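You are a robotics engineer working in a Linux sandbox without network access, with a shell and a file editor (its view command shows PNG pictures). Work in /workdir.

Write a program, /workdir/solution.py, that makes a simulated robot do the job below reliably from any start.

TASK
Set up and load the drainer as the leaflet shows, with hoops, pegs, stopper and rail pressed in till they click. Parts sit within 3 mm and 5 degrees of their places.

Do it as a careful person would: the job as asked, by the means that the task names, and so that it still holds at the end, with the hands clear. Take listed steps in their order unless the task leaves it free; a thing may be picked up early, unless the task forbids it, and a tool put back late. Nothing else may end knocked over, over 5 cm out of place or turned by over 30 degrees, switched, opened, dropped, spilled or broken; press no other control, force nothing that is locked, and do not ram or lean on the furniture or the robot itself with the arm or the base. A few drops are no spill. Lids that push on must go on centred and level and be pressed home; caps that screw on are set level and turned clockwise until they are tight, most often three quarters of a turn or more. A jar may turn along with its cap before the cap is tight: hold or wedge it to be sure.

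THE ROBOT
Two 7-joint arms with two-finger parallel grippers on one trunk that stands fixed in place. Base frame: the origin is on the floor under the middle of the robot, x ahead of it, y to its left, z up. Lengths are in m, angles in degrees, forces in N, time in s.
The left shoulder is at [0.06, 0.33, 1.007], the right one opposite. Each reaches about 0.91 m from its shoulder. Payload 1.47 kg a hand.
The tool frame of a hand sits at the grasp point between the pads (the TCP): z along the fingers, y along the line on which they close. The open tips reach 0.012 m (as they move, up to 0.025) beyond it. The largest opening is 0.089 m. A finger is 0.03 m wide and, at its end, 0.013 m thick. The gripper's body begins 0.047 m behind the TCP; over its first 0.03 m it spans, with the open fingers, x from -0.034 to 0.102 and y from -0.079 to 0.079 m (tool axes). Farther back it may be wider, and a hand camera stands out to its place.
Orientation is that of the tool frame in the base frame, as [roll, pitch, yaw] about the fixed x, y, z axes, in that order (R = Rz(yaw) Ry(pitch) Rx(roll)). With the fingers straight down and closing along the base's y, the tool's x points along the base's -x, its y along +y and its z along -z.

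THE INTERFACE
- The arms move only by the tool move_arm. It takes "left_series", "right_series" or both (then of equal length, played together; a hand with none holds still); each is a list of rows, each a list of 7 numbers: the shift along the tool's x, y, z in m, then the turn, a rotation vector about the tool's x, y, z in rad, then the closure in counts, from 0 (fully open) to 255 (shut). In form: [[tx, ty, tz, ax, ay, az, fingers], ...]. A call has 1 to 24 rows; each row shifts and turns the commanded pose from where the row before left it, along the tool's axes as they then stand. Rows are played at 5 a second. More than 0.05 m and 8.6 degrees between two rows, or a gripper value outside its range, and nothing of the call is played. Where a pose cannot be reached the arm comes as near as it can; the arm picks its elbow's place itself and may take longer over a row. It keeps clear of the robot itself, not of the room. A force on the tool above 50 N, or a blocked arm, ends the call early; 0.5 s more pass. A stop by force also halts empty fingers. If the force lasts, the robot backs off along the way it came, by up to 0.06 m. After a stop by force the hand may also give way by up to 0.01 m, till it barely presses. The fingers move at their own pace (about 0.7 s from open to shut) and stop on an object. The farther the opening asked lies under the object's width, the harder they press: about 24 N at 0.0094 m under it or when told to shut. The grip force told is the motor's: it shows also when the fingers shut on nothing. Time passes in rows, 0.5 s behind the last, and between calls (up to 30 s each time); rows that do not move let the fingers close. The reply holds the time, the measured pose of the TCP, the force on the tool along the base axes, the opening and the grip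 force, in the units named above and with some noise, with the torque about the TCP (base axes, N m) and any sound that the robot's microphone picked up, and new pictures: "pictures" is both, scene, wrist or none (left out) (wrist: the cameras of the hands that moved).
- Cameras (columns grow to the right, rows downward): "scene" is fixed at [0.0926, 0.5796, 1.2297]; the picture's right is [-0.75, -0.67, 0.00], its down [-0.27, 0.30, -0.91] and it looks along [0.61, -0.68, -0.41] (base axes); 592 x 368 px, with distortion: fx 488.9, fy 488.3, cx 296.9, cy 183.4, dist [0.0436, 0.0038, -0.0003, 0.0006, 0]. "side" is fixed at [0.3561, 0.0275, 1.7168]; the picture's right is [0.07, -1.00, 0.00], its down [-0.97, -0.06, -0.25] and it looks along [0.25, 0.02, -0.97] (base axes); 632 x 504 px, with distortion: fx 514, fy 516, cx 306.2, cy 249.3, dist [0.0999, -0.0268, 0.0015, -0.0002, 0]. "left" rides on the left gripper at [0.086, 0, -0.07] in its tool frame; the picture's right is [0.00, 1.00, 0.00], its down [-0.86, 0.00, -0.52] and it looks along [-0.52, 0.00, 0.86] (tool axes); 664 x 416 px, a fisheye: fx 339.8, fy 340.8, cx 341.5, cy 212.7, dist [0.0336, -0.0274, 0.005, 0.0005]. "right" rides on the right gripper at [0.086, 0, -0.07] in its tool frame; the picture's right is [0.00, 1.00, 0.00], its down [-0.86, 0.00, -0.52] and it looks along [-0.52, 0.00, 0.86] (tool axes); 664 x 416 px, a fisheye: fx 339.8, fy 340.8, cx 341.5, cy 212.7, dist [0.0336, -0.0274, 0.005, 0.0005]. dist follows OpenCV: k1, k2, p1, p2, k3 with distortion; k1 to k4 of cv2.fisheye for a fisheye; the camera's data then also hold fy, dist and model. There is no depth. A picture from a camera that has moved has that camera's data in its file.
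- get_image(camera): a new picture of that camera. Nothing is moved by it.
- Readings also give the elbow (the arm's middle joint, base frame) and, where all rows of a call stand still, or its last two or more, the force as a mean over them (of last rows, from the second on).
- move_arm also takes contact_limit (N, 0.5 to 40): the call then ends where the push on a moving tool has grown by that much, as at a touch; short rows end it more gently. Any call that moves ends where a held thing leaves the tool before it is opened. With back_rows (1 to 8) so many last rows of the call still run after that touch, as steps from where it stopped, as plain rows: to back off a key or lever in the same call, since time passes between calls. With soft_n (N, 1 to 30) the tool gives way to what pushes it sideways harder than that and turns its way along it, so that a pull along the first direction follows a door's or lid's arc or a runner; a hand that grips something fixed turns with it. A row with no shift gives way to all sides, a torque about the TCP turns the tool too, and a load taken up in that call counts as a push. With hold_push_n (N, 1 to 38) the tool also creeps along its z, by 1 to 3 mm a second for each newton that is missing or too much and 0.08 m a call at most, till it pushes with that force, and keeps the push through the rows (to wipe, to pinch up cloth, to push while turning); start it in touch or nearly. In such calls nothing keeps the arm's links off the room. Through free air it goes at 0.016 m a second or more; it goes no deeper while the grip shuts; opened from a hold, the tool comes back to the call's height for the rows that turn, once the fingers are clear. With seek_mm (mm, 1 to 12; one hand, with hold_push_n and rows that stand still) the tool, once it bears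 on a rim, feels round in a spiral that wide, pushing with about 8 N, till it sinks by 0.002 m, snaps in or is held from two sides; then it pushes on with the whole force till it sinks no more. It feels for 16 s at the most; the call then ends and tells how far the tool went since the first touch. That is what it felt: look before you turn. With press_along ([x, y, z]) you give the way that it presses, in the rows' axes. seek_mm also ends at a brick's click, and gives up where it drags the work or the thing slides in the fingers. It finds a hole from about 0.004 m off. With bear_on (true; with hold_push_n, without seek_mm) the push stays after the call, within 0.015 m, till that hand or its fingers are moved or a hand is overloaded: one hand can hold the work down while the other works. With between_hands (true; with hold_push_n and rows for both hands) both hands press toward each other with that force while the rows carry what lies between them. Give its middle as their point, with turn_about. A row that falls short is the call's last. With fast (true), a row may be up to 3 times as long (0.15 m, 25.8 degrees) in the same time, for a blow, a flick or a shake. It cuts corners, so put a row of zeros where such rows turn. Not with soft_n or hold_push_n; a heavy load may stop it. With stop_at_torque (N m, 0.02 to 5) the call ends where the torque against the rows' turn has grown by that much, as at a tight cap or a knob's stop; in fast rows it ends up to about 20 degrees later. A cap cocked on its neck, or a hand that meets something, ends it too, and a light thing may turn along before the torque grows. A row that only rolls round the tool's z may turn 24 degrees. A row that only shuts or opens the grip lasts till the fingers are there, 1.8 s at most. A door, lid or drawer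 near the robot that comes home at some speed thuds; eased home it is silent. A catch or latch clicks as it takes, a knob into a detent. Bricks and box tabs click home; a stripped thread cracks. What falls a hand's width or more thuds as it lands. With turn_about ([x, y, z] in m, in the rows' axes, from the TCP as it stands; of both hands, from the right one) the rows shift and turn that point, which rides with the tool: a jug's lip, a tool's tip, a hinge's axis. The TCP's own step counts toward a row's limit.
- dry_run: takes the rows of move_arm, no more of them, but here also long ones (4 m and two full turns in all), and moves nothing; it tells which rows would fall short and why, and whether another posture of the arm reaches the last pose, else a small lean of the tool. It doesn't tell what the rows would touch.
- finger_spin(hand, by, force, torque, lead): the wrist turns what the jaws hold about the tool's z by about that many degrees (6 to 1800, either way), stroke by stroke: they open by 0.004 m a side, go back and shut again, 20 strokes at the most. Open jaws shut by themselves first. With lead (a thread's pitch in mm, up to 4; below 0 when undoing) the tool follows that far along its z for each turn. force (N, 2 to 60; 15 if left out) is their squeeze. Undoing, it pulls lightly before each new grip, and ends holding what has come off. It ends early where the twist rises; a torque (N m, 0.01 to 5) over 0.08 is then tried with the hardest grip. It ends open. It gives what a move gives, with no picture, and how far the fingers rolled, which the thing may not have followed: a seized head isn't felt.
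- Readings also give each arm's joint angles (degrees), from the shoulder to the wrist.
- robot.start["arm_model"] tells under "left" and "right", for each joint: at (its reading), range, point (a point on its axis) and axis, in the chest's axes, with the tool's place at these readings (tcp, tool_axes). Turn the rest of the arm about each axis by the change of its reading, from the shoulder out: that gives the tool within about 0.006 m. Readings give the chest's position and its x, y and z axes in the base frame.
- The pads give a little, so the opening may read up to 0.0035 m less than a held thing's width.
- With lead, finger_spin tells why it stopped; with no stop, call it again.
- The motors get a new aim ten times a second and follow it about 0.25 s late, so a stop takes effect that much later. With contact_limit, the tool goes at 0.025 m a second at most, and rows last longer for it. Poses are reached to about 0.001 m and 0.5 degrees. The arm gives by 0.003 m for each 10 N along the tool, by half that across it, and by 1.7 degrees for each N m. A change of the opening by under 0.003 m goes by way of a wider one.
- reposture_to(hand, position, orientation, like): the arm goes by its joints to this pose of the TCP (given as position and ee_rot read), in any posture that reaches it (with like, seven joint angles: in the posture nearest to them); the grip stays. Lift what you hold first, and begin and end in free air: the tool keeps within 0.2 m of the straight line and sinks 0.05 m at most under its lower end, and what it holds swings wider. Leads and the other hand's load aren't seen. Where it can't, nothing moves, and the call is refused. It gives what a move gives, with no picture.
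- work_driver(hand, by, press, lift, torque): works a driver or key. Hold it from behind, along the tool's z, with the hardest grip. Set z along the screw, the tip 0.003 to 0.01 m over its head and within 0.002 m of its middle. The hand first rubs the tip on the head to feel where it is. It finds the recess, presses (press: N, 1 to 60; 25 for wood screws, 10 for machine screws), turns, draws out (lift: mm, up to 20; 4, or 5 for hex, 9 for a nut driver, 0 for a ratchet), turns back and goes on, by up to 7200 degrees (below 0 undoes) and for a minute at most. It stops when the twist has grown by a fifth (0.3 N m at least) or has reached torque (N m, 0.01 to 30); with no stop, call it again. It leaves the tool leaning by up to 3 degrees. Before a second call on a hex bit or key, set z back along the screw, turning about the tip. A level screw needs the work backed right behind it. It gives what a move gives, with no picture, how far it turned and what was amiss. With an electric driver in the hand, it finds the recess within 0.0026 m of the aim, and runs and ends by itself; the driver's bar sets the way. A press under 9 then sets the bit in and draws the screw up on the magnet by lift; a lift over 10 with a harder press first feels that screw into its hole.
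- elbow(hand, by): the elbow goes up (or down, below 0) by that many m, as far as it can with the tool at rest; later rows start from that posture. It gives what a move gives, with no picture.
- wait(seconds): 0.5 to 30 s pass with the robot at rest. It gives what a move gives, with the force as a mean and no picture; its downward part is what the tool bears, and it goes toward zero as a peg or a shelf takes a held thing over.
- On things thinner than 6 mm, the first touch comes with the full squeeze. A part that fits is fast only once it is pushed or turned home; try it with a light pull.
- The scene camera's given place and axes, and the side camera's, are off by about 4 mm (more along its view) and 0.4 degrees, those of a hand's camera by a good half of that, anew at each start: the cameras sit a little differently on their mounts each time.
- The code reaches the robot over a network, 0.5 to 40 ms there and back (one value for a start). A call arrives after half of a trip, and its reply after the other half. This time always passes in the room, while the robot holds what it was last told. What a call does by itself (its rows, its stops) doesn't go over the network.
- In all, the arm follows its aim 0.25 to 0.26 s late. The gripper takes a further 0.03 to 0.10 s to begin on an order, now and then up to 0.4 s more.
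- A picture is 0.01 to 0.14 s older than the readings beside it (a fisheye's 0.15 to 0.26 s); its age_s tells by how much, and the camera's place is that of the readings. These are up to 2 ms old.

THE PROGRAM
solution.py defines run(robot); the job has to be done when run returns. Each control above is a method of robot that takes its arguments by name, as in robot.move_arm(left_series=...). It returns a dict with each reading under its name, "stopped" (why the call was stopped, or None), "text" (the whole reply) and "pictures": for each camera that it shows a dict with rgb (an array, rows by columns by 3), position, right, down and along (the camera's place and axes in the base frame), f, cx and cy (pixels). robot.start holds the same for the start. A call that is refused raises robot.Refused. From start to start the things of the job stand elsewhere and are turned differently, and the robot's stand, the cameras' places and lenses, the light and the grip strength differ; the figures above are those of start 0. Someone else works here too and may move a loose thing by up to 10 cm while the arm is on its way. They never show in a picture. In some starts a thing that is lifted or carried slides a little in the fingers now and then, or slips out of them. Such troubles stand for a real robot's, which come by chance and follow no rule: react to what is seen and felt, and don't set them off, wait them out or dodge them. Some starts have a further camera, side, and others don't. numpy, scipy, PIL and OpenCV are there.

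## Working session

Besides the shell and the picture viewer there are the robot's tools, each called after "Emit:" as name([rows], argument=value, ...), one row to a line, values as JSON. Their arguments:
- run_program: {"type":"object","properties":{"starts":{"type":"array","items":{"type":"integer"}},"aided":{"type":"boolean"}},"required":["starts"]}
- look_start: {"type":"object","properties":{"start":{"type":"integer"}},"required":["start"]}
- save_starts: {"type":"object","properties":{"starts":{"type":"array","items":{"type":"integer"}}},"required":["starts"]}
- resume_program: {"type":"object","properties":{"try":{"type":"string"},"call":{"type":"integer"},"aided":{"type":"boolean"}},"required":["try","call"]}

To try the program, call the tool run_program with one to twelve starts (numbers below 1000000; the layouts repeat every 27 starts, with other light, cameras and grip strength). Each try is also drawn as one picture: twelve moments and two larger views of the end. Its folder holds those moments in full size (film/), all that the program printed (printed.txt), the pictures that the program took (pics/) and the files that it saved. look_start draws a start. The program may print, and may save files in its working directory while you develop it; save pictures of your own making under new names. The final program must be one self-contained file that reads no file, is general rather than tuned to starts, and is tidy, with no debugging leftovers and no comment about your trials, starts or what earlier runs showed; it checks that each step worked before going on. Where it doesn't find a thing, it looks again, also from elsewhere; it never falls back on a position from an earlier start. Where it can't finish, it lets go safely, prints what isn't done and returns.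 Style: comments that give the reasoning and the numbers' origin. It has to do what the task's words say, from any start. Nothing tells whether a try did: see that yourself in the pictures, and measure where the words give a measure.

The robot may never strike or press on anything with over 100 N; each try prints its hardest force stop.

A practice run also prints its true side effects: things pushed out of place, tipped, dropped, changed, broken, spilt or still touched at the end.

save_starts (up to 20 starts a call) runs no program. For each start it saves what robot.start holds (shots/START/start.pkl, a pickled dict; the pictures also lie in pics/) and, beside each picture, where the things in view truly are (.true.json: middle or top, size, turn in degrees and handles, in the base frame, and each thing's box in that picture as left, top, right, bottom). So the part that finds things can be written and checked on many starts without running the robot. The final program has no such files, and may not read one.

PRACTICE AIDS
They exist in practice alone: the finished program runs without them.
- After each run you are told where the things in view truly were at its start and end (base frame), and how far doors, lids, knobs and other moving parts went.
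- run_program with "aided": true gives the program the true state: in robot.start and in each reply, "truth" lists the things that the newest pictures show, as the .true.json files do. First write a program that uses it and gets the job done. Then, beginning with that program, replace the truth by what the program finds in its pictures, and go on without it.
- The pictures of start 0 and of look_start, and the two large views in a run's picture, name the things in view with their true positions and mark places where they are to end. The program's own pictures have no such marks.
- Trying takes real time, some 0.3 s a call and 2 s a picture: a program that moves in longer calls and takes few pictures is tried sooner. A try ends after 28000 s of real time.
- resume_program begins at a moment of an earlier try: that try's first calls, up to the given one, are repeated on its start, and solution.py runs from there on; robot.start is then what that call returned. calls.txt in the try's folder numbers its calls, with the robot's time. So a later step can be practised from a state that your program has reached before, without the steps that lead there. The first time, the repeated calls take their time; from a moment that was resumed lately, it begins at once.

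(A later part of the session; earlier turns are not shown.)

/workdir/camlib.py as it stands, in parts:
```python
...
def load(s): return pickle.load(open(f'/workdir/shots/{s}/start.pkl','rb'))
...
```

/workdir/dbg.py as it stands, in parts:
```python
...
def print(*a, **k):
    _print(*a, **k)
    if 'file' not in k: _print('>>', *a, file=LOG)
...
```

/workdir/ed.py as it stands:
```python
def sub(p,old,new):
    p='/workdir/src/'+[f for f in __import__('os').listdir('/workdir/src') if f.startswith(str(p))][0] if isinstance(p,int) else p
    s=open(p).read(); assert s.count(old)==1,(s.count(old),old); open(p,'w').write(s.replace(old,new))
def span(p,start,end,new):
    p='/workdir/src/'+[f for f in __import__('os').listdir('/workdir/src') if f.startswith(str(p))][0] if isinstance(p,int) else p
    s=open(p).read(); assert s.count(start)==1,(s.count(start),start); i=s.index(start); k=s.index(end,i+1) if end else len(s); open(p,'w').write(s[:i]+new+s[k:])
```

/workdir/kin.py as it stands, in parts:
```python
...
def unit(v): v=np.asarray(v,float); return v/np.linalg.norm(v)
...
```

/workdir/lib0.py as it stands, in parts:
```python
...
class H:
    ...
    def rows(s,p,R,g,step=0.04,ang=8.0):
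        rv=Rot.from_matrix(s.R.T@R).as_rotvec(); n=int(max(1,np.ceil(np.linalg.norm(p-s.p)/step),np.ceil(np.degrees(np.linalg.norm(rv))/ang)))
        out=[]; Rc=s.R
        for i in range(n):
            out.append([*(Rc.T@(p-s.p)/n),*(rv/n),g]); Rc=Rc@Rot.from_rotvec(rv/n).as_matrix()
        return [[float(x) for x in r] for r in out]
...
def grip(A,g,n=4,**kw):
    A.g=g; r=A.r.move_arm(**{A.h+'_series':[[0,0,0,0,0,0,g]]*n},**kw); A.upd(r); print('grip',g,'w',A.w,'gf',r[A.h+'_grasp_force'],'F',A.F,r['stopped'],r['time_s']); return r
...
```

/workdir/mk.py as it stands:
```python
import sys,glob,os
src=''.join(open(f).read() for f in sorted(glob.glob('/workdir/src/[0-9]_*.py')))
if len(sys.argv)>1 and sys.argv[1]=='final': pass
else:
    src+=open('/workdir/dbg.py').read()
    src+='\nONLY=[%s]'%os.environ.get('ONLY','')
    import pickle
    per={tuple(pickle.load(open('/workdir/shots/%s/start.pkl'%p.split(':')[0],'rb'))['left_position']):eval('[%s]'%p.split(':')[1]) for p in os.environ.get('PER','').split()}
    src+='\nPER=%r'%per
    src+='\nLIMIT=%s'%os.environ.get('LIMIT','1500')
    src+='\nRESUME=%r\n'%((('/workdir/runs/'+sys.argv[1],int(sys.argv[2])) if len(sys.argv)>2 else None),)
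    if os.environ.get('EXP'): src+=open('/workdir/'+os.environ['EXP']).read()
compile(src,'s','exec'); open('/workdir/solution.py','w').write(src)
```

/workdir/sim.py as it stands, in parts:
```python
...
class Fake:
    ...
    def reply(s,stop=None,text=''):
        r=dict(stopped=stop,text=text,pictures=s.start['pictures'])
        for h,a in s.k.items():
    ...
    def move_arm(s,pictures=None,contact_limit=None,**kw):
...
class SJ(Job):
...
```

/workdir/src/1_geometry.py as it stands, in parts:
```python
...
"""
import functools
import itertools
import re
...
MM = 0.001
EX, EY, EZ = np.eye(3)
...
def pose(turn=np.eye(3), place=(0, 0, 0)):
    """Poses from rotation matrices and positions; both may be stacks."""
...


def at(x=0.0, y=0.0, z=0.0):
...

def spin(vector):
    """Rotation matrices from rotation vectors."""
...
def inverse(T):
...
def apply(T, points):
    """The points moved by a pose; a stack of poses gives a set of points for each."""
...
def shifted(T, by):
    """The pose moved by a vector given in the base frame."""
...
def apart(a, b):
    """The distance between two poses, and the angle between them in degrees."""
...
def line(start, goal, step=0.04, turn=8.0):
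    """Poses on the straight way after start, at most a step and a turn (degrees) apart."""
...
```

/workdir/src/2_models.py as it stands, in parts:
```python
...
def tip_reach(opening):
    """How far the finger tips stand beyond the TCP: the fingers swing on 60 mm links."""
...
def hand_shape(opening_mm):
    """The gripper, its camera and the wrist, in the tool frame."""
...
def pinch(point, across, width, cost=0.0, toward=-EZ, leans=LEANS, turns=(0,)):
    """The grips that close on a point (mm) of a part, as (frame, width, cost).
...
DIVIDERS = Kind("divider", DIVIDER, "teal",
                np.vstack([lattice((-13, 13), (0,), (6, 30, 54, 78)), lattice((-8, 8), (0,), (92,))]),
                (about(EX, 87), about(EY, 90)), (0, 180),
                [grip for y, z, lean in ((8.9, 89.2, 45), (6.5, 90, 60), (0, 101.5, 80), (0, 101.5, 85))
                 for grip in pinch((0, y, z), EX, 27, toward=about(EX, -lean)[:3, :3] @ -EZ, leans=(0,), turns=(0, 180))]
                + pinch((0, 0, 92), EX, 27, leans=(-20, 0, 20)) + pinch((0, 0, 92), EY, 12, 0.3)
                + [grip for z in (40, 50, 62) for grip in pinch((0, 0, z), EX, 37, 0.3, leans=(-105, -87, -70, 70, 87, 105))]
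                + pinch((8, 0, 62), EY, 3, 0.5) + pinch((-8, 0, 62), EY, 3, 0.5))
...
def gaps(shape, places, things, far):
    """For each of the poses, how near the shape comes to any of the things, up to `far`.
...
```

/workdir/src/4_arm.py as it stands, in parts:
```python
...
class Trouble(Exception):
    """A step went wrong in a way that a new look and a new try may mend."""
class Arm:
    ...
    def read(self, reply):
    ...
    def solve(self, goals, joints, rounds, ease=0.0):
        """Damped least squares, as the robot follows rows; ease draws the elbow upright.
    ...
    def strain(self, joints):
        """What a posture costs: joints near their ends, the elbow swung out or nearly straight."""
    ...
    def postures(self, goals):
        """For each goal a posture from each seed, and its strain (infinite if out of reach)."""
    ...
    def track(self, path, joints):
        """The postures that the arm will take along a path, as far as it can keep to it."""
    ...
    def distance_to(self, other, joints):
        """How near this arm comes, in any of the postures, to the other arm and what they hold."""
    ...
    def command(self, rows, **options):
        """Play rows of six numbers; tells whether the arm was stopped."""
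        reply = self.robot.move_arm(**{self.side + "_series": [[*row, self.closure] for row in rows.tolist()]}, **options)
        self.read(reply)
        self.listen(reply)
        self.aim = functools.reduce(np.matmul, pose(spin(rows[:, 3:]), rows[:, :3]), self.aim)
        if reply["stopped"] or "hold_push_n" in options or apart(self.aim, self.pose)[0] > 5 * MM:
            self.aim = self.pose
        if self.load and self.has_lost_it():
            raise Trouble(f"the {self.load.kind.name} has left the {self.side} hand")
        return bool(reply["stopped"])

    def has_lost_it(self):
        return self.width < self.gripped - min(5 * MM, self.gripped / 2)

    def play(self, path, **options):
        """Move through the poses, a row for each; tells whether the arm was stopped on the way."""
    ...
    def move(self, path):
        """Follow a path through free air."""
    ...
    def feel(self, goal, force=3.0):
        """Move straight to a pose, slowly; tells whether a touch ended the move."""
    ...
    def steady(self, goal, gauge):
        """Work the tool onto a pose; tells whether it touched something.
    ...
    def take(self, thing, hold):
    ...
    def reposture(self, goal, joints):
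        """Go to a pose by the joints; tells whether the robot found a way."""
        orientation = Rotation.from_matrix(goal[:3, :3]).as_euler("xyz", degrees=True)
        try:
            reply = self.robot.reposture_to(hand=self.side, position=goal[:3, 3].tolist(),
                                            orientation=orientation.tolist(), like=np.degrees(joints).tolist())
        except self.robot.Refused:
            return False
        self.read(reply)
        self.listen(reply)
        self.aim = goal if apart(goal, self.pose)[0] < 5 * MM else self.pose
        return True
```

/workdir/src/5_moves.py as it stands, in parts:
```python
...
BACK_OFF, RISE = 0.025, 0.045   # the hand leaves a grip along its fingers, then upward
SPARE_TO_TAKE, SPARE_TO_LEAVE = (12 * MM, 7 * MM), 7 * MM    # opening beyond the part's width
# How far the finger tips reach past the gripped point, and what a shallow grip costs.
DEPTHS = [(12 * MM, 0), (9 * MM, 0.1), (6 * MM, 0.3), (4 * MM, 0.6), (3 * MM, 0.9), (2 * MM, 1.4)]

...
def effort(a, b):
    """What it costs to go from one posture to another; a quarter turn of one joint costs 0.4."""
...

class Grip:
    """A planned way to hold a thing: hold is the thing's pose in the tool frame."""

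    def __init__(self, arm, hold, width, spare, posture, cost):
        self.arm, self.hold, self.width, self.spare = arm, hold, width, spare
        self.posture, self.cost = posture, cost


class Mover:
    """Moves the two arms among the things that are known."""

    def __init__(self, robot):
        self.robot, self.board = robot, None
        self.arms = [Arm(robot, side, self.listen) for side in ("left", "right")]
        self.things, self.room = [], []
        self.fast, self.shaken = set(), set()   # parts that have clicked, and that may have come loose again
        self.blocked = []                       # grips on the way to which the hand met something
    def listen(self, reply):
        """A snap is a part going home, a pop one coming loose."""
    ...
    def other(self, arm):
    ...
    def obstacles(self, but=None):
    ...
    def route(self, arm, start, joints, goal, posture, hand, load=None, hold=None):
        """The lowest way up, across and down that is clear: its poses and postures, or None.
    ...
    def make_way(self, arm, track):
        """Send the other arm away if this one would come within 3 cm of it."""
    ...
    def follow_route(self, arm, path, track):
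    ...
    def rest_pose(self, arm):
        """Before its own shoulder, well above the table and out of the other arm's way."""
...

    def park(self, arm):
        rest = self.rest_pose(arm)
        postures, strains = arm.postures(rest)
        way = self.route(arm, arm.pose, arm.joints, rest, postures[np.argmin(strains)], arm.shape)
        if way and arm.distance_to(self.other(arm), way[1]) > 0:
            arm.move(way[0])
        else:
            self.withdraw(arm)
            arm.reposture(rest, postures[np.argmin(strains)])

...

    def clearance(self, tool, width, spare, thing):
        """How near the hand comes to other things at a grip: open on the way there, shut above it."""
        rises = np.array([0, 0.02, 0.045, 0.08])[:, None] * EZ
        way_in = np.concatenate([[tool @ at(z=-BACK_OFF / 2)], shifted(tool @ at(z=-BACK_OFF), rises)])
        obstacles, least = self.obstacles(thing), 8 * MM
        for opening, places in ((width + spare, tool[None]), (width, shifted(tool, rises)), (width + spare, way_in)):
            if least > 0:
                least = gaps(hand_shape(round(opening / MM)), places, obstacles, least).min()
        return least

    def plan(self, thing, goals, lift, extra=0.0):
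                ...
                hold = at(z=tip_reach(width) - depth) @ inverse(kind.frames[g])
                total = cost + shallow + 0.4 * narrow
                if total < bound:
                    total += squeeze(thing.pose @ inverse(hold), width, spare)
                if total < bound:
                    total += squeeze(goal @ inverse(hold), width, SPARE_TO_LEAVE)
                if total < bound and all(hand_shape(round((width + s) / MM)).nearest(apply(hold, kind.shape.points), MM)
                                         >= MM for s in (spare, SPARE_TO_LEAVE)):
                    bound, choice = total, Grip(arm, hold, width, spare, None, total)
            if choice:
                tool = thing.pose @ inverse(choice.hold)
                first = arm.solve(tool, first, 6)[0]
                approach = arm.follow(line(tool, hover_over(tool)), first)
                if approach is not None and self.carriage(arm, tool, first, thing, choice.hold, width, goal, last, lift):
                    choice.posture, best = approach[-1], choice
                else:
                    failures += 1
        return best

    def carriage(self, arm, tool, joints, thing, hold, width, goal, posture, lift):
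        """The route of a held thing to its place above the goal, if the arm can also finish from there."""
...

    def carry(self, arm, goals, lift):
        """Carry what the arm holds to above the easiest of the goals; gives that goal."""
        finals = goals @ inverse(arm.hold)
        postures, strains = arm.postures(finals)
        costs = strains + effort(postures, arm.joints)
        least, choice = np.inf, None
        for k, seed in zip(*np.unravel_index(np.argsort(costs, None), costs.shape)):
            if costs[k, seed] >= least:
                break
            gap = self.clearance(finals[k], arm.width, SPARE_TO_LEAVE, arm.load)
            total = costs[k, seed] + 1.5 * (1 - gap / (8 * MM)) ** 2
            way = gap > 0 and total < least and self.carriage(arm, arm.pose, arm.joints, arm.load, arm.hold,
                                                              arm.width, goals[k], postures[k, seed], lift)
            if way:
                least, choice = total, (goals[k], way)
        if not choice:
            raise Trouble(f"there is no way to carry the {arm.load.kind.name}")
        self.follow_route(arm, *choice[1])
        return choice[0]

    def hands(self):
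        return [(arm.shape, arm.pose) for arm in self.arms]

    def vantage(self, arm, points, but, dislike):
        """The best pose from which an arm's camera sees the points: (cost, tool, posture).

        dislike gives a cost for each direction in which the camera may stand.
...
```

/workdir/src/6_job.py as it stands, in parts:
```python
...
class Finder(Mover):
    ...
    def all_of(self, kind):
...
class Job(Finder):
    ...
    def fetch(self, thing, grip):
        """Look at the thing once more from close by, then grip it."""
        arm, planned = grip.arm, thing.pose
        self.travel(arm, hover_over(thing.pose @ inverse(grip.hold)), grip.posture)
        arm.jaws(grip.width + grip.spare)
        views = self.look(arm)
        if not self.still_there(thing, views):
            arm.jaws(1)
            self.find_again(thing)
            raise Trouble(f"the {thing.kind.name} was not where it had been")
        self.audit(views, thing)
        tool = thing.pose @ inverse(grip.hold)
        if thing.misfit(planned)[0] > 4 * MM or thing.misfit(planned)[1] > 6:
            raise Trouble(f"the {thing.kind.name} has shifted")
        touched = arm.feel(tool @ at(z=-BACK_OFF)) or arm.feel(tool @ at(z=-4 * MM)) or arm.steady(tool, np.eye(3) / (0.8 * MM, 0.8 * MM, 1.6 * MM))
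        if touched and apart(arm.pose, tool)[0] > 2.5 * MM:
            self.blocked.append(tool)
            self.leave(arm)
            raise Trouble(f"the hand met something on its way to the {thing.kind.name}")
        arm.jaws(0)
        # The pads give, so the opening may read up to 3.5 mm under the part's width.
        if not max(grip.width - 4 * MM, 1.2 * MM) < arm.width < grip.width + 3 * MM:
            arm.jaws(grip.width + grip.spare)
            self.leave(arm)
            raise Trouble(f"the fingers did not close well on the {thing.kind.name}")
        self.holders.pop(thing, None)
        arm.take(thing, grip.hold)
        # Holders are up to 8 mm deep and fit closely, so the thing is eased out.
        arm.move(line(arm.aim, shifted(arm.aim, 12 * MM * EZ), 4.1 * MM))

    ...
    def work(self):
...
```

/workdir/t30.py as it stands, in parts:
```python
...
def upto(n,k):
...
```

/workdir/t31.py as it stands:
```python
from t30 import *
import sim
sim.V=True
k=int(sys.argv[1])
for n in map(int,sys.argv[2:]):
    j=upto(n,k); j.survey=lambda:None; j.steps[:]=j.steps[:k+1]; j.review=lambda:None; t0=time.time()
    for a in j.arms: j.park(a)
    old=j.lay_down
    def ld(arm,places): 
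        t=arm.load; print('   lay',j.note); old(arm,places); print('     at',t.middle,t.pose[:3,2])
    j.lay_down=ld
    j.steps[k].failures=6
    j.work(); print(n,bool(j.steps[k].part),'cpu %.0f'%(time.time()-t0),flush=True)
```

```bash
cd /workdir && cat > t33.py <<'EOF'
from t30 import *
for n in map(int,sys.argv[1:]):
    j=upto(n,8); t=j.all_of(DIVIDERS)[0]; K=t.kind; print(n,t.t, apply(inverse(j.board.pose),t.middle))
    for g,f in enumerate(K.frames):
        tool=t.pose@f@at(z=-0.015)
        if tool[2,2]>-0.6: continue
        s=[a.postures(tool)[1].min() for a in j.arms]
        row=[]
        for d in (0.006,0.003,0.002,0.0005):
            hold=at(z=tip_reach(K.widths[g])-d)@inverse(f); T=t.pose@inverse(hold)
            per={o.kind.name:gaps(hand_shape(round(K.widths[g]*1e3+7)),T[None],[o],0.008)[0] for o in j.obstacles(t)}
            w=min(per,key=per.get); row.append('%.1f(%s %.1f)'%(j.clearance(T,K.widths[g],0.007,t)*1e3,w,per[w]*1e3))
        print('  ',(f[:3,3]*1e3).round(),'w%.0f'%(K.widths[g]*1e3),'z',tool[:3,2],'x',tool[:3,0],np.round(s,1),*row)
EOF
python3 t33.py 4 13 | cut -c1-220
```

```text
4 {'name': 'cup divider', 'centre': [0.794, -0.345, 0.756], 'size': [0.037, 0.012, 0.099], 'yaw': -34.0, 'tilt': 86, 'foot_top_z': [0.746, 0.765], 'box': [129, 182, 148, 229]} [0.29 0.14 0.  ]
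   [ 0.  9. 89.] w27 z [ 0.37  0.54 -0.75] x [0.42 0.63 0.66] [inf 0.1] -9.7(room -9.7) -7.4(room -7.4) -6.7(room -6.7) -5.5(room -5.5)
   [ 0.  9. 89.] w27 z [ 0.37  0.54 -0.75] x [-0.42 -0.63 -0.66] [inf 0.1] -17.9(room -17.9) -20.1(room -20.1) -20.9(room -20.9) -22.0(room -22.0)
   [ 0.  7. 90.] w27 z [ 0.25  0.36 -0.9 ] x [0.5  0.75 0.44] [inf  0.] -4.1(room -4.1) -4.8(room -4.8) -4.8(room -4.8) -4.8(room -4.8)
   [ 0.  7. 90.] w27 z [ 0.25  0.36 -0.9 ] x [-0.5  -0.75 -0.44] [inf  0.] -4.1(room -4.1) -4.8(room -4.8) -4.8(room -4.8) -4.8(room -4.8)
   [  0.   0. 102.] w27 z [ 0.06  0.09 -0.99] x [0.56 0.82 0.1 ] [inf 0.2] -12.1(room -12.1) -12.3(room -12.3) -12.4(room -12.4) -12.5(room -12.5)
   [  0.   0. 102.] w27 z [ 0.06  0.09 -0.99] x [-0.56 -0.82 -0.1 ] [inf 0.2] -12.1(room -12.1) -12.3(room -12.3) -12.4(room -12.4) -12.5(room -12.5)
   [  0.   0. 102.] w27 z [ 0.01  0.01 -1.  ] x [0.56 0.83 0.02] [inf 0.6] -11.8(room -11.8) -11.8(room -11.8) -11.9(room -11.9) -11.9(room -11.9)
   [  0.   0. 102.] w27 z [ 0.01  0.01 -1.  ] x [-0.56 -0.83 -0.02] [inf 0.6] -11.8(room -11.8) -11.8(room -11.8) -11.9(room -11.9) -11.9(room -11.9)
   [ 0.  0. 40.] w37 z [-0.18 -0.27 -0.95] x [ 0.53  0.78 -0.33] [inf inf] -31.7(room -31.7) -32.5(room -32.5) -32.8(room -32.8) -33.2(room -33.2)
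   [ 0.  0. 40.] w37 z [-0.01 -0.01 -1.  ] x [ 0.56  0.83 -0.02] [inf inf] -8.3(room -8.3) -6.6(room -6.6) -6.0(room -6.0) -5.2(room -5.2)
   [ 0.  0. 40.] w37 z [ 0.15  0.23 -0.96] x [0.54 0.8  0.28] [inf 0.5] -5.8(board -5.8) -2.9(board -2.9) -2.0(board -2.0) -0.5(board -0.5)
   [ 0.  0. 40.] w37 z [ 0.15  0.23 -0.96] x [-0.54 -0.8  -0.28] [inf 0.5] -5.8(board -5.8) -2.9(board -2.9) -2.0(board -2.0) -0.5(board -0.5)
   [ 0.  0. 40.] w37 z [-0.01 -0.01 -1.  ] x [-0.56 -0.83  0.02] [inf inf] -2.1(board -2.1) 0.1(board 0.9) 1.1(board 1.9) 2.6(board 3.4)
   [ 0.  0. 40.] w37 z [-0.18 -0.27 -0.95] x [-0.53 -0.78  0.33] [inf inf] -5.5(board -5.5) -3.6(board -3.6) -2.7(board -2.7) -1.3(board -1.3)
   [ 0.  0. 50.] w37 z [-0.18 -0.27 -0.95] x [ 0.53  0.78 -0.33] [inf inf] -23.4(room -23.4) -24.2(room -24.2) -24.5(room -24.5) -24.9(room -24.9)
   [ 0.  0. 50.] w37 z [-0.01 -0.01 -1.  ] x [ 0.56  0.83 -0.02] [inf inf] -3.3(room -3.3) -1.6(room -1.6) -1.0(room -1.0) -0.2(room -0.2)
   [ 0.  0. 50.] w37 z [ 0.15  0.23 -0.96] x [0.54 0.8  0.28] [inf 0.3] -5.1(board -5.1) -2.2(board -2.2) -1.3(board -1.3) -0.6(board 0.2)
   [ 0.  0. 50.] w37 z [ 0.15  0.23 -0.96] x [-0.54 -0.8  -0.28] [inf 0.3] -5.1(board -5.1) -2.2(board -2.2) -1.3(board -1.3) -0.6(board 0.2)
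   [ 0.  0. 50.] w37 z [-0.01 -0.01 -1.  ] x [-0.56 -0.83  0.02] [inf inf] -1.4(board -1.4) 0.8(board 1.6) 1.8(board 2.6) 3.3(board 4.1)
   [ 0.  0. 50.] w37 z [-0.18 -0.27 -0.95] x [-0.53 -0.78  0.33] [inf inf] -5.8(board -5.8) -2.9(board -2.9) -2.0(board -2.0) -0.6(board -0.6)
   [ 0.  0. 62.] w37 z [-0.18 -0.27 -0.95] x [ 0.53  0.78 -0.33] [inf inf] -13.5(room -13.5) -14.3(room -14.3) -14.6(room -14.6) -15.0(room -15.0)
   [ 0.  0. 62.] w37 z [-0.01 -0.01 -1.  ] x [ 0.56  0.83 -0.02] [inf inf] -0.6(board -0.6) 1.6(board 2.4) 2.6(board 3.4) 4.1(board 4.9)
   [ 0.  0. 62.] w37 z [ 0.15  0.23 -0.96] x [0.54 0.8  0.28] [inf 0.2] -4.3(board -4.3) -1.4(board -1.4) -0.4(board -0.4) 0.3(board 1.0)
   [ 0.  0. 62.] w37 z [ 0.15  0.23 -0.96] x [-0.54 -0.8  -0.28] [inf 0.2] -4.3(board -4.3) -1.4(board -1.4) -0.4(board -0.4) 0.3(board 1.0)
   [ 0.  0. 62.] w37 z [-0.01 -0.01 -1.  ] x [-0.56 -0.83  0.02] [inf inf] -0.6(board -0.6) 1.6(board 2.4) 2.6(board 3.4) 4.1(board 4.9)
   [ 0.  0. 62.] w37 z [-0.18 -0.27 -0.95] x [-0.53 -0.78  0.33] [inf inf] -4.9(board -4.9) -2.1(board -2.1) -1.2(board -1.2) -0.5(board 0.3)
13 {'name': 'cup divider', 'centre': [0.524, -0.412, 0.754], 'size': [0.037, 0.012, 0.099], 'yaw': 106.0, 'tilt': 83, 'foot_top_z': [0.742, 0.767], 'box': [328, 392, 375, 442]} [ 0.31 -0.13  0.  ]
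   [ 0.  9. 89.] w27 z [-0.59 -0.17 -0.79] x [-0.76 -0.22  0.62] [inf 1.1] -0.2(board -0.2) -0.2(board -0.2) -0.2(board -0.2) -0.2(board -0.2)
   [ 0.  9. 89.] w27 z [-0.59 -0.17 -0.79] x [ 0.76  0.22 -0.62] [inf  0.] -0.2(board -0.2) -0.2(board -0.2) -0.2(board -0.2) -0.2(board -0.2)
   [ 0.  7. 90.] w27 z [-0.38 -0.11 -0.92] x [-0.88 -0.25  0.39] [inf 1.1] 0.4(board 0.8) 0.8(board 0.8) 0.8(board 0.8) 0.8(board 0.8)
   [ 0.  7. 90.] w27 z [-0.38 -0.11 -0.92] x [ 0.88  0.25 -0.39] [inf  0.] 0.4(board 0.8) 0.8(board 0.8) 0.8(board 0.8) 0.8(board 0.8)
   [  0.   0. 102.] w27 z [-0.05 -0.01 -1.  ] x [-0.96 -0.28  0.05] [inf 0.7] -1.1(board -1.1) -1.1(board -1.1) -1.1(board -1.1) -1.1(board -1.1)
   [  0.   0. 102.] w27 z [-0.05 -0.01 -1.  ] x [ 0.96  0.28 -0.05] [inf  0.] -1.1(board -1.1) -1.1(board -1.1) -1.1(board -1.1) -1.1(board -1.1)
   [  0.   0. 102.] w27 z [ 0.03  0.01 -1.  ] x [-0.96 -0.28 -0.03] [inf 0.6] -0.7(board -0.7) -0.7(board -0.7) -0.7(board -0.7) -0.6(board -0.6)
   [  0.   0. 102.] w27 z [ 0.03  0.01 -1.  ] x [0.96 0.28 0.03] [inf  0.] -0.7(board -0.7) -0.7(board -0.7) -0.7(board -0.7) -0.6(board -0.6)
   [ 0.  0. 40.] w37 z [ 0.36  0.1  -0.93] x [-0.89 -0.26 -0.37] [inf 0.2] -1.3(board -1.3) -2.1(board 0.0) -2.0(board 0.6) -1.0(board 1.4)
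   [ 0.  0. 40.] w37 z [ 0.07  0.02 -1.  ] x [-0.96 -0.27 -0.07] [inf 0.3] -3.3(board -3.3) -0.8(board -0.8) -1.3(board 0.0) 0.2(board 1.3)
   [ 0.  0. 40.] w37 z [-0.22 -0.06 -0.97] x [-0.94 -0.27  0.22] [inf 0.9] -4.4(board -4.4) -4.7(board -4.7) -3.7(board -3.7) -2.2(board -2.2)
   [ 0.  0. 40.] w37 z [-0.22 -0.06 -0.97] x [ 0.94  0.27 -0.22] [inf  0.] -4.4(board -4.4) -4.7(board -4.7) -3.7(board -3.7) -2.2(board -2.2)
   [ 0.  0. 40.] w37 z [ 0.07  0.02 -1.  ] x [0.96 0.27 0.07] [inf  0.] -3.3(board -3.3) -0.8(board -0.8) -1.3(board 0.0) 0.2(board 1.3)
   [ 0.  0. 40.] w37 z [ 0.36  0.1  -0.93] x [0.89 0.26 0.37] [inf 0.2] -1.3(board -1.3) -2.1(board 0.0) -2.0(board 0.6) -1.0(board 1.4)
   [ 0.  0. 50.] w37 z [ 0.36  0.1  -0.93] x [-0.89 -0.26 -0.37] [inf 0.2] -3.2(board -3.2) -1.2(board -1.2) -0.2(board -0.2) -2.1(board 0.0)
   [ 0.  0. 50.] w37 z [ 0.07  0.02 -1.  ] x [-0.96 -0.27 -0.07] [inf 0.4] -3.2(board -3.2) -0.3(board -0.3) -0.8(board 0.3) 0.7(board 1.5)
   [ 0.  0. 50.] w37 z [-0.22 -0.06 -0.97] x [-0.94 -0.27  0.22] [inf 0.9] -5.6(board -5.6) -3.5(board -3.5) -2.5(board -2.5) -1.0(board -1.0)
   [ 0.  0. 50.] w37 z [-0.22 -0.06 -0.97] x [ 0.94  0.27 -0.22] [inf  0.] -5.6(board -5.6) -3.5(board -3.5) -2.5(board -2.5) -1.0(board -1.0)
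   [ 0.  0. 50.] w37 z [ 0.07  0.02 -1.  ] x [0.96 0.27 0.07] [inf  0.] -3.2(board -3.2) -0.3(board -0.3) -0.8(board 0.3) 0.7(board 1.5)
   [ 0.  0. 50.] w37 z [ 0.36  0.1  -0.93] x [0.89 0.26 0.37] [inf 0.2] -3.2(board -3.2) -1.2(board -1.2) -0.2(board -0.2) -2.1(board 0.0)
   [ 0.  0. 62.] w37 z [ 0.36  0.1  -0.93] x [-0.89 -0.26 -0.37] [inf 0.2] -2.9(board -2.9) -2.5(board -2.5) -1.6(board -1.6) -1.4(board -1.4)
   [ 0.  0. 62.] w37 z [ 0.07  0.02 -1.  ] x [-0.96 -0.27 -0.07] [inf 0.4] -2.4(board -2.4) -0.5(board 0.3) 0.5(board 1.3) 2.0(board 2.8)
   [ 0.  0. 62.] w37 z [-0.22 -0.06 -0.97] x [-0.94 -0.27  0.22] [inf 0.9] -4.9(board -4.9) -2.0(board -2.0) -1.0(board -1.0) -0.3(board 0.4)
   [ 0.  0. 62.] w37 z [-0.22 -0.06 -0.97] x [ 0.94  0.27 -0.22] [inf  0.] -4.9(board -4.9) -2.0(board -2.0) -1.0(board -1.0) -0.3(board 0.4)
   [ 0.  0. 62.] w37 z [ 0.07  0.02 -1.  ] x [0.96 0.27 0.07] [inf  0.] -2.4(board -2.4) -0.5(board 0.3) 0.5(board 1.3) 2.0(board 2.8)
   [ 0.  0. 62.] w37 z [ 0.36  0.1  -0.93] x [0.89 0.26 0.37] [inf 0.2] -2.9(board -2.9) -2.5(board -2.5) -1.6(board -1.6) -1.4(board -1.4)
```

```bash
cd /workdir && cat > /tmp/e5.py <<'EOF'
import sys; sys.path.insert(0,'/workdir')
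from ed import *
sub(2,"""                + [grip for z in (40, 50, 62) for grip in pinch((0, 0, z), EX, 37, 0.3, leans=(-105, -87, -70, 70, 87, 105))]""",
"""                + [grip for z in (45, 62) for grip in pinch((0, 0, z), EX, 37, 0.3, turns=(0, 180), leans=(70, 78, 87, 96))]""")
sub(5,"(3 * MM, 0.9), (2 * MM, 1.4)]","(3 * MM, 0.9), (2 * MM, 1.4), (1 * MM, 2)]")
span(5,'class Grip:','class Mover:','''Grip = collections.namedtuple("Grip", "arm hold width spare depth cost posture")   # hold: the thing in the tool frame


''')
sub(1,"import functools\n","import collections\nimport functools\n")
sub(5,"Grip(arm, hold, width, spare, None, total)","Grip(arm, hold, width, spare, depth, total, None)")
sub(5,"choice.posture, best = approach[-1], choice","best = choice._replace(posture=approach[-1])")
sub(6,'''        touched = arm.feel(tool @ at(z=-BACK_OFF)) or arm.feel(tool @ at(z=-4 * MM)) or arm.steady(tool, np.eye(3) / (0.8 * MM, 0.8 * MM, 1.6 * MM))
''','''        touched = (arm.feel(tool @ at(z=-BACK_OFF)) or arm.feel(tool @ at(z=-4 * MM))
                   or arm.steady(tool, np.eye(3) / (0.8 * MM, 0.8 * MM, 1.2 * MM)))
        if grip.depth < 2.5 * MM and not touched:   # no more than the error in height: the tips feel for the board
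            arm.feel(tool @ at(z=2 * MM))
''')
sub(6,'''        arm.take(thing, grip.hold)
''','''        arm.take(thing, shifted(grip.hold, (inverse(arm.pose) @ tool)[:3, 3] * (1, 0, 1)))   # the pads centre it along y
''')
EOF
python3 /tmp/e5.py; export OMP_NUM_THREADS=1 OPENBLAS_NUM_THREADS=1; cat > t34.py <<'EOF'
from t30 import *
import sim
sim.V=True
n=int(sys.argv[1]); r=Fake(n); j=SJ(r); r.job=j; j.n=n; j.costs=[]
old=j.carry
def carry(arm,goals,lift):
    try: return old(arm,goals,lift)
    except Trouble:
        pickle.dump((j.things,arm.side,arm.pose,arm.joints,arm.hold,arm.width,j.things.index(arm.load),goals,lift),open('/tmp/carry.pkl','wb')) if 0 else 0
        print(j.note); finals=goals@inverse(arm.hold); P,S=arm.postures(finals); print(np.degrees(arm.joints),np.degrees(P),S,j.clearance(finals[0],arm.width,SPARE_TO_LEAVE,arm.load))
        print('planned',np.degrees(j.G.posture))
        for s in range(4):
            above=shifted(finals[0],lift); print(s,j.route(arm,arm.pose,arm.joints,above,arm.solve(above,P[0,s],8)[0],arm.shape,arm.load,arm.hold) is not None)
        raise SystemExit
j.carry=carry
f=j.fetch
def fetch(t,g): j.G=g; f(t,g)
j.fetch=fetch
j.work()
EOF
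(timeout 560 python3 -u t31.py 8 4 13 > /tmp/a.txt 2>&1 & timeout 560 python3 -u t34.py 10 > /tmp/b.txt 2>&1; wait); cat /tmp/a.txt /tmp/b.txt | cut -c1-250
```

```text
   lay divider right cost 8.6 w37+12 tool z[ 0.08  0.12 -0.99] x[-0.55 -0.82 -0.14] q[  3  65 -16  48  23  66 111]
divider: there is no way to carry the divider
divider: there is no way to carry the divider
4 False cpu 56
   lay divider right cost 7.3 w37+12 tool z[ 0.07  0.02 -1.  ] x[0.96 0.27 0.07] q[-17  17   7 130  -1  30 -26]
     at [ 0.66 -0.37  0.76] [0.86 0.5  0.05]
   divider right cost 2.7 w27+12 tool z[-0.03 -0.02 -1.  ] x[ 0.87  0.5  -0.03] q[ -7  46   9  79  -9  57 -26] -> z [ 1.    0.   -0.09] x [0.09 0.   1.  ] [ 10  34  14 123  24 -66 -17] obs 2 [0.05 0.28 0.11] 0.92 t73 rep 2
13 True cpu 59
   hoop left cost 0.1 w12+12 tool z[ 0. -0. -1.] x[1. 0. 0.] q[ 25  22  -2 108   1  50  22] -> z [ 0. -0. -1.] x [1. 0. 0.] [15 42 -5 73  4 66  9] obs 2 [-0.05 -0.28  0.1 ] 0.92 t85 rep 5
   hoop left cost 0.6 w50+12 tool z[-0. -0. -1.] x[ 0. -1.  0.] q[  9  20  10 113  -5  47 -68] -> z [-0. -0. -1.] x [ 0. -1.  0.] [  9  44   8  71  -6  66 -73] obs 2 [-0.27 -0.1   0.1 ] 0.88 t128 rep 7
   hoop left cost 0.7 w50+12 tool z[-0.  0. -1.] x[-0. -1. -0.] q[  5  18   9 116  -4  46 -73] -> z [ 0.  0. -1.] x [-0. -1. -0.] [ 11  46   9  67  -7  67 -71] obs 2 [-0.27 -0.1   0.1 ] 0.88 t170 rep 9
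   peg left cost 0.2 w14+12 tool z[ 0.15 -0.09 -0.98] x[ 0.85 -0.49  0.17] q[ 29  26   3 110  -3  34   4] -> z [ 0.15 -0.09 -0.98] x [ 0.85 -0.49  0.17] [ 18  49   2  66   1  55 -11] obs 2 [-0.14 -0.24  0.1 ] 0.94 t210 rep 11
   peg left cost 0.1 w14+12 tool z[ 0. -0. -1.] x[0.5  0.87 0.  ] q[ 40  29 -13 104   8  49  82] -> z [ 0. -0. -1.] x [0.5  0.87 0.  ] [ 31  44 -14  75  11  63  76] obs 2 [-0.1  -0.17  0.23] 0.00 t250 rep 13
   stopper right cost 1.7 w18+12 tool z[ 0.02  0.34 -0.94] x[0.05 0.94 0.34] q[  25   24  -17  116   41   43 -109] -> z [-0.17  0.3  -0.94] x [-0.47  0.81  0.34] [  29   56   -9   58   29   71 -107] obs 2 [-0.05  0.28  0.1 ] 0.32 t287 rep 14
   rail right cost 0.1 w5+12 tool z[ 0.34 -0.   -0.94] x[ 0.94 -0.    0.34] q[ 24  35  -3  89 -10  38  29] -> z [ 0.34 -0.   -0.94] x [ 0.94 -0.    0.34] [ 29  41  -2  75 -10  47  34] obs 2 [-0.05  0.28  0.1 ] 0.93 t319 rep 15
cup right cost 2.4 w57+12 tool z[-0.27  0.21 -0.94] x[ 0.75 -0.57 -0.34] q[10 48 -1 65 15 82 43]
[10.34 48.13 -0.53 64.6  15.02 81.53 42.86] [[[  28.84   45.39    0.29   72.13  -13.71   45.64 -142.83]
  [  28.71   45.39    0.48   72.13  -13.89   45.66 -142.74]
  [  28.35   82.43   50.26    6.24  117.58  -81.55   36.69]
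  [  14.99   66.42   49.36   47.11  117.46  -71.81   52.6 ]]] [[0.17 0.17  inf  inf]] 0.004499999999999995
planned [ 8.54 48.27  1.37 55.22 13.35 90.52 45.05]
0 False
1 False
2 False
3 False
```

```bash
cd /workdir && cat > /tmp/e6.py <<'EOF'
import sys; sys.path.insert(0,'/workdir')
from ed import *
span(5,'    def park(self, arm):','    def clearance(','''    def way_for(self, arm, start, joints, goal, posture):
        """A route for the hand as it is now, with whatever it holds."""
        return self.route(arm, start, joints, goal, posture, arm.shape, arm.load, arm.hold)

    def park(self, arm):
        rest = self.rest_pose(arm)
        postures, strains = arm.postures(rest)
        way = self.way_for(arm, arm.pose, arm.joints, rest, postures[np.argmin(strains)])
        if way and arm.distance_to(self.other(arm), way[1]) > 0:
            arm.move(way[0])
        else:
            self.withdraw(arm)
            arm.reposture(rest, postures[np.argmin(strains)])

    def withdraw(self, arm):
        """Up and back toward the arm's place of rest, as far as it gets without turning the tool."""
        back, ways, obstacles = pose(arm.aim[:3, :3], self.rest_pose(arm)[:3, 3]), [], self.obstacles(arm.load)
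        bodies = [(arm.shape, np.eye(4))] + ([(arm.load.shape, arm.hold)] if arm.load else [])
        for height in np.array([1.0, 0.97, 0.94, 0.91, 0.88]) + HEADROOM * bool(arm.load):
            raised = shifted(arm.aim, max(height - arm.aim[2, 3], 0) * EZ)
            if not ways or all(gaps(shape, line(raised, back) @ hold, obstacles, 0.02).min() >= 0.02 for shape, hold in bodies):
                path = np.concatenate([line(arm.aim, raised), [raised], line(raised, back)])
                ways.append([arm.aim, *path[:len(arm.track(path, arm.joints))]])
        way = min(ways, key=lambda way: round(apart(way[-1], back)[0], 2))
        if apart(arm.aim, way[-1])[0] > 0.02:
            arm.play(np.array(way[1:]))

    def gates(self, arm, goal, posture):
        """Where a hand can set out from to reach a pose in about the given posture: (pose, joints).

        Rows cannot set the elbow. If it is wrong where the arm stands, the arm
        must first move by its joints, which it may do only well above the table.
        """
        way = self.way_for(arm, arm.pose, arm.joints, goal, posture)
        if way and np.degrees(np.abs(way[1][-1] - posture)).max() < 25:
            yield arm.pose, arm.joints
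        shoulder, partner = arm.pivots[0], self.other(arm)
        outward = shoulder + 0.48 * unit((goal[:3, 3] - shoulder) * (1, 1, 0))
        for x, y, _ in (outward, self.rest_pose(arm)[:3, 3], goal[:3, 3]):
            gate, joints = pose(goal[:3, :3], (x, y, max(goal[2, 3], 1.05 + HEADROOM * bool(arm.load)))), posture
            for station in line(goal, gate):
                joints = arm.solve(station, joints, 4)[0]
            if (np.isfinite(arm.strain(joints)) and not (partner.load and arm.distance_to(partner, joints) < 0.06)
                    and self.way_for(arm, gate, joints, goal, posture)):
                yield gate, joints

    def travel(self, arm, goal, posture):
        """Bring a hand to a pose, in about the given posture."""
        for gate, joints in self.gates(arm, goal, posture):
            if gate is not arm.pose:
                self.withdraw(arm)
                self.make_way(arm, np.linspace(arm.joints, joints, 20))
                if not arm.reposture(gate, joints):
                    continue
            way = self.way_for(arm, arm.pose, arm.joints, goal, posture)
            if way:
                return self.follow_route(arm, *way)
        raise Trouble(f"the {arm.side} arm finds no way")

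''')
sub(5,"# How far the finger tips reach past","HEADROOM = 0.06             # a hand that holds something keeps that much higher\n# How far the finger tips reach past")
span(5,'    def carry(self, arm, goals, lift):','    def hands(self):','''    def carry(self, arm, goals, lift):
        """Carry what the arm holds to above the easiest of the goals, by rows alone if it can; gives that goal."""
        finals = goals @ inverse(arm.hold)
        postures, strains = arm.postures(finals)
        costs = strains + effort(postures, arm.joints)
        least, choice = np.inf, None
        for k, seed in zip(*np.unravel_index(np.argsort(costs, None), costs.shape)):
            if costs[k, seed] >= least:
                break
            gap = self.clearance(finals[k], arm.width, SPARE_TO_LEAVE, arm.load)
            total = costs[k, seed] + 1.5 * (1 - gap / (8 * MM)) ** 2
            if gap > 0 and total < least:
                way = self.carriage(arm, arm.pose, arm.joints, arm.load, arm.hold, arm.width, goals[k], postures[k, seed], lift)
                if total + 3 * (not way) < least:
                    least, choice = total + 3 * (not way), (k, seed, way)
        if not choice:
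            raise Trouble(f"there is no way to carry the {arm.load.kind.name}")
        k, seed, way = choice
        if way:
            self.follow_route(arm, *way)
        else:
            above = shifted(finals[k], lift)
            self.travel(arm, above, arm.solve(above, postures[k, seed], 8)[0])
        return goals[k]

''')
sub(4,'''        self.aim = goal if apart(goal, self.pose)[0] < 5 * MM else self.pose
        return True''','''        self.aim = goal if apart(goal, self.pose)[0] < 5 * MM else self.pose
        return True''')
sub(4,'''        reply = self.robot.move_arm(**{self.side + "_series": [[*row, self.closure] for row in rows.tolist()]}, **options)
        self.read(reply)
        self.listen(reply)
        self.aim = functools.reduce(np.matmul, pose(spin(rows[:, 3:]), rows[:, :3]), self.aim)
        if reply["stopped"] or "hold_push_n" in options or apart(self.aim, self.pose)[0] > 5 * MM:
            self.aim = self.pose
        if self.load and self.has_lost_it():
            raise Trouble(f"the {self.load.kind.name} has left the {self.side} hand")
        return bool(reply["stopped"])
''','''        reply = self.robot.move_arm(**{self.side + "_series": [[*row, self.closure] for row in rows.tolist()]}, **options)
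        aim = functools.reduce(np.matmul, pose(spin(rows[:, 3:]), rows[:, :3]), self.aim)
        self.heed(reply, None if reply["stopped"] or "hold_push_n" in options else aim)
        return bool(reply["stopped"])

    def heed(self, reply, aim):
        """Take in the reply to a move. If the move fell short, the robot goes on from where the tool is."""
        self.read(reply)
        self.listen(reply)
        self.aim = self.pose if aim is None or apart(aim, self.pose)[0] > 5 * MM else aim
        if self.load and self.has_lost_it():
            raise Trouble(f"the {self.load.kind.name} has left the {self.side} hand")
''')
sub(4,'''        self.read(reply)
        self.listen(reply)
        self.aim = goal if apart(goal, self.pose)[0] < 5 * MM else self.pose
        return True''','''        self.heed(reply, goal)
        return True''')
EOF
python3 /tmp/e6.py; export OMP_NUM_THREADS=1 OPENBLAS_NUM_THREADS=1; (timeout 560 python3 -u t31.py 8 4 > /tmp/a.txt 2>&1 & timeout 560 python3 -u sim.py 10 > /tmp/b.txt 2>&1; wait); cat /tmp/a.txt /tmp/b.txt | cut -c1-250
```

```text
   lay divider right cost 8.6 w37+12 tool z[ 0.08  0.12 -0.99] x[-0.55 -0.82 -0.14] q[  3  65 -16  48  23  66 111]
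divider: there is no way to carry the divider
divider: there is no way to carry the divider
4 False cpu 57
   hoop left cost 0.1 w12+12 tool z[ 0. -0. -1.] x[1. 0. 0.] q[ 25  22  -2 108   1  50  22] -> z [ 0. -0. -1.] x [1. 0. 0.] [15 42 -5 73  4 66  9] obs 2 [-0.05 -0.28  0.1 ] 0.92 t85 rep 5
   hoop left cost 0.6 w50+12 tool z[-0. -0. -1.] x[ 0. -1.  0.] q[  9  20  10 113  -5  47 -68] -> z [-0. -0. -1.] x [ 0. -1.  0.] [  9  44   8  71  -6  66 -73] obs 2 [-0.27 -0.1   0.1 ] 0.88 t128 rep 7
   hoop left cost 0.7 w50+12 tool z[-0.  0. -1.] x[-0. -1. -0.] q[  5  18   9 116  -4  46 -73] -> z [ 0.  0. -1.] x [-0. -1. -0.] [ 11  46   9  67  -7  67 -71] obs 2 [-0.27 -0.1   0.1 ] 0.88 t170 rep 9
   peg left cost 0.2 w14+12 tool z[ 0.15 -0.09 -0.98] x[ 0.85 -0.49  0.17] q[ 29  26   3 110  -3  34   4] -> z [ 0.15 -0.09 -0.98] x [ 0.85 -0.49  0.17] [ 18  49   2  66   1  55 -11] obs 2 [-0.14 -0.24  0.1 ] 0.94 t210 rep 11
   peg left cost 0.1 w14+12 tool z[ 0. -0. -1.] x[0.5  0.87 0.  ] q[ 40  29 -13 104   8  49  82] -> z [ 0. -0. -1.] x [0.5  0.87 0.  ] [ 31  44 -14  75  11  63  76] obs 2 [-0.1  -0.17  0.23] 0.00 t250 rep 13
   stopper right cost 1.7 w18+12 tool z[ 0.02  0.34 -0.94] x[0.05 0.94 0.34] q[  25   24  -17  116   41   43 -109] -> z [-0.17  0.3  -0.94] x [-0.47  0.81  0.34] [  29   56   -9   58   29   71 -107] obs 2 [-0.05  0.28  0.1 ] 0.32 t287 rep 14
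   rail right cost 0.1 w5+12 tool z[ 0.34 -0.   -0.94] x[ 0.94 -0.    0.34] q[ 24  35  -3  89 -10  38  29] -> z [ 0.34 -0.   -0.94] x [ 0.94 -0.    0.34] [ 29  41  -2  75 -10  47  34] obs 2 [-0.05  0.28  0.1 ] 0.93 t319 rep 15
   cup right cost 2.4 w57+12 tool z[-0.27  0.21 -0.94] x[ 0.75 -0.57 -0.34] q[10 48 -1 65 15 82 43] -> z [ 0.34 -0.   -0.94] x [-0.94 -0.   -0.34] [  30   45    1   67  -13   51 -143] obs 2 [0.05 0.28 0.11] 0.92 t360 rep 16
   divider left cost 2.5 w27+12 tool z[ 0.32 -0.59 -0.74] x[ 0.36 -0.65  0.67] q[ -9  42  38 123 -27 -11 -19] -> z [ 0.71  0.   -0.71] x [-0.71  0.   -0.71] [ -11   37   56   92  -81   48 -101] obs 2 [ 0.05 -0.28  0.11] 0.92 t406 rep 17
   saucer left cost 0.1 w5+12 tool z[ 0.25  0.29 -0.93] x[0.97 0.   0.26] q[ 12  30  -3  95 -24  46  27] -> z [ 0.25  0.3  -0.92] x [0.97 0.   0.26] [ 20  28   0  82 -24  64  32] obs 2 [ 0.06 -0.35  0.13] 0.80 t436 rep 18
   saucer left cost 0.2 w5+12 tool z[ 0.25  0.29 -0.93] x[0.97 0.   0.26] q[  6  28  -5  97 -23  43  20] -> z [ 0.25  0.3  -0.92] x [0.97 0.   0.26] [ 22  30   1  78 -24  67  34] obs 2 [ 0.06 -0.32  0.13] 0.78 t465 rep 18
   glass left cost 1.1 w49+12 tool z[ 0.   -0.34 -0.94] x[-0.   -0.94  0.34] q[ -20   19   18  117   19   48 -106] -> z [ 0.09 -0.33 -0.94] x [ 0.24 -0.91  0.34] [  4  47  18  63   5  61 -62] obs 2 [-0.26 -0.1   0.11] 0.93 t506 rep 19
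   glass left cost 0.4 w49+12 tool z[ 0. -0. -1.] x[-0.26 -0.97  0.  ] q[ -18   18   14  117   -6   46 -106] -> z [-0.  0. -1.] x [-0.71 -0.71  0.  ] [   7   42   24   69  -17   72 -105] obs 2 [ 0.05 -0.28  0.11] 0.77 t546 rep 20
10 done 13 t 589 rep 21 cpu 49 arms 0.019 hooL0.1 hooL0.6 hooL0.7 pegL0.2 pegL0.1 stoR1.7 raiR0.1 cupR2.4 divL2.5 sauL0.1 sauL0.2 glaL1.1 glaL0.4
```

```bash
cd /workdir && python3 - <<'EOF'
from ed import *
sub(5,"            if gap > 0 and total < least:\n","            if gap > -2 * MM and total < least:     # the last of the way is felt, so a graze does no harm\n")
EOF
export OMP_NUM_THREADS=1 OPENBLAS_NUM_THREADS=1; timeout 300 python3 -u t31.py 8 4 | cut -c1-250; LIMIT=1100 python3 mk.py
```

```text
   lay divider right cost 8.6 w37+12 tool z[ 0.08  0.12 -0.99] x[-0.55 -0.82 -0.14] q[  3  65 -16  48  23  66 111]
     at [ 0.66 -0.32  0.76] [-0.   -1.    0.05]
   divider right cost 2.7 w27+12 tool z[ 0.    0.67 -0.74] x[0.   0.74 0.67] q[ -36   50   26   85   23   64 -119] -> z [ 0.71  0.   -0.71] x [-0.71 -0.   -0.71] [  -7   16   25  110  -59   20 -115] obs 2 [0.04 0.24 0.18] 0.80 t80 rep 2
4 True cpu 51
```

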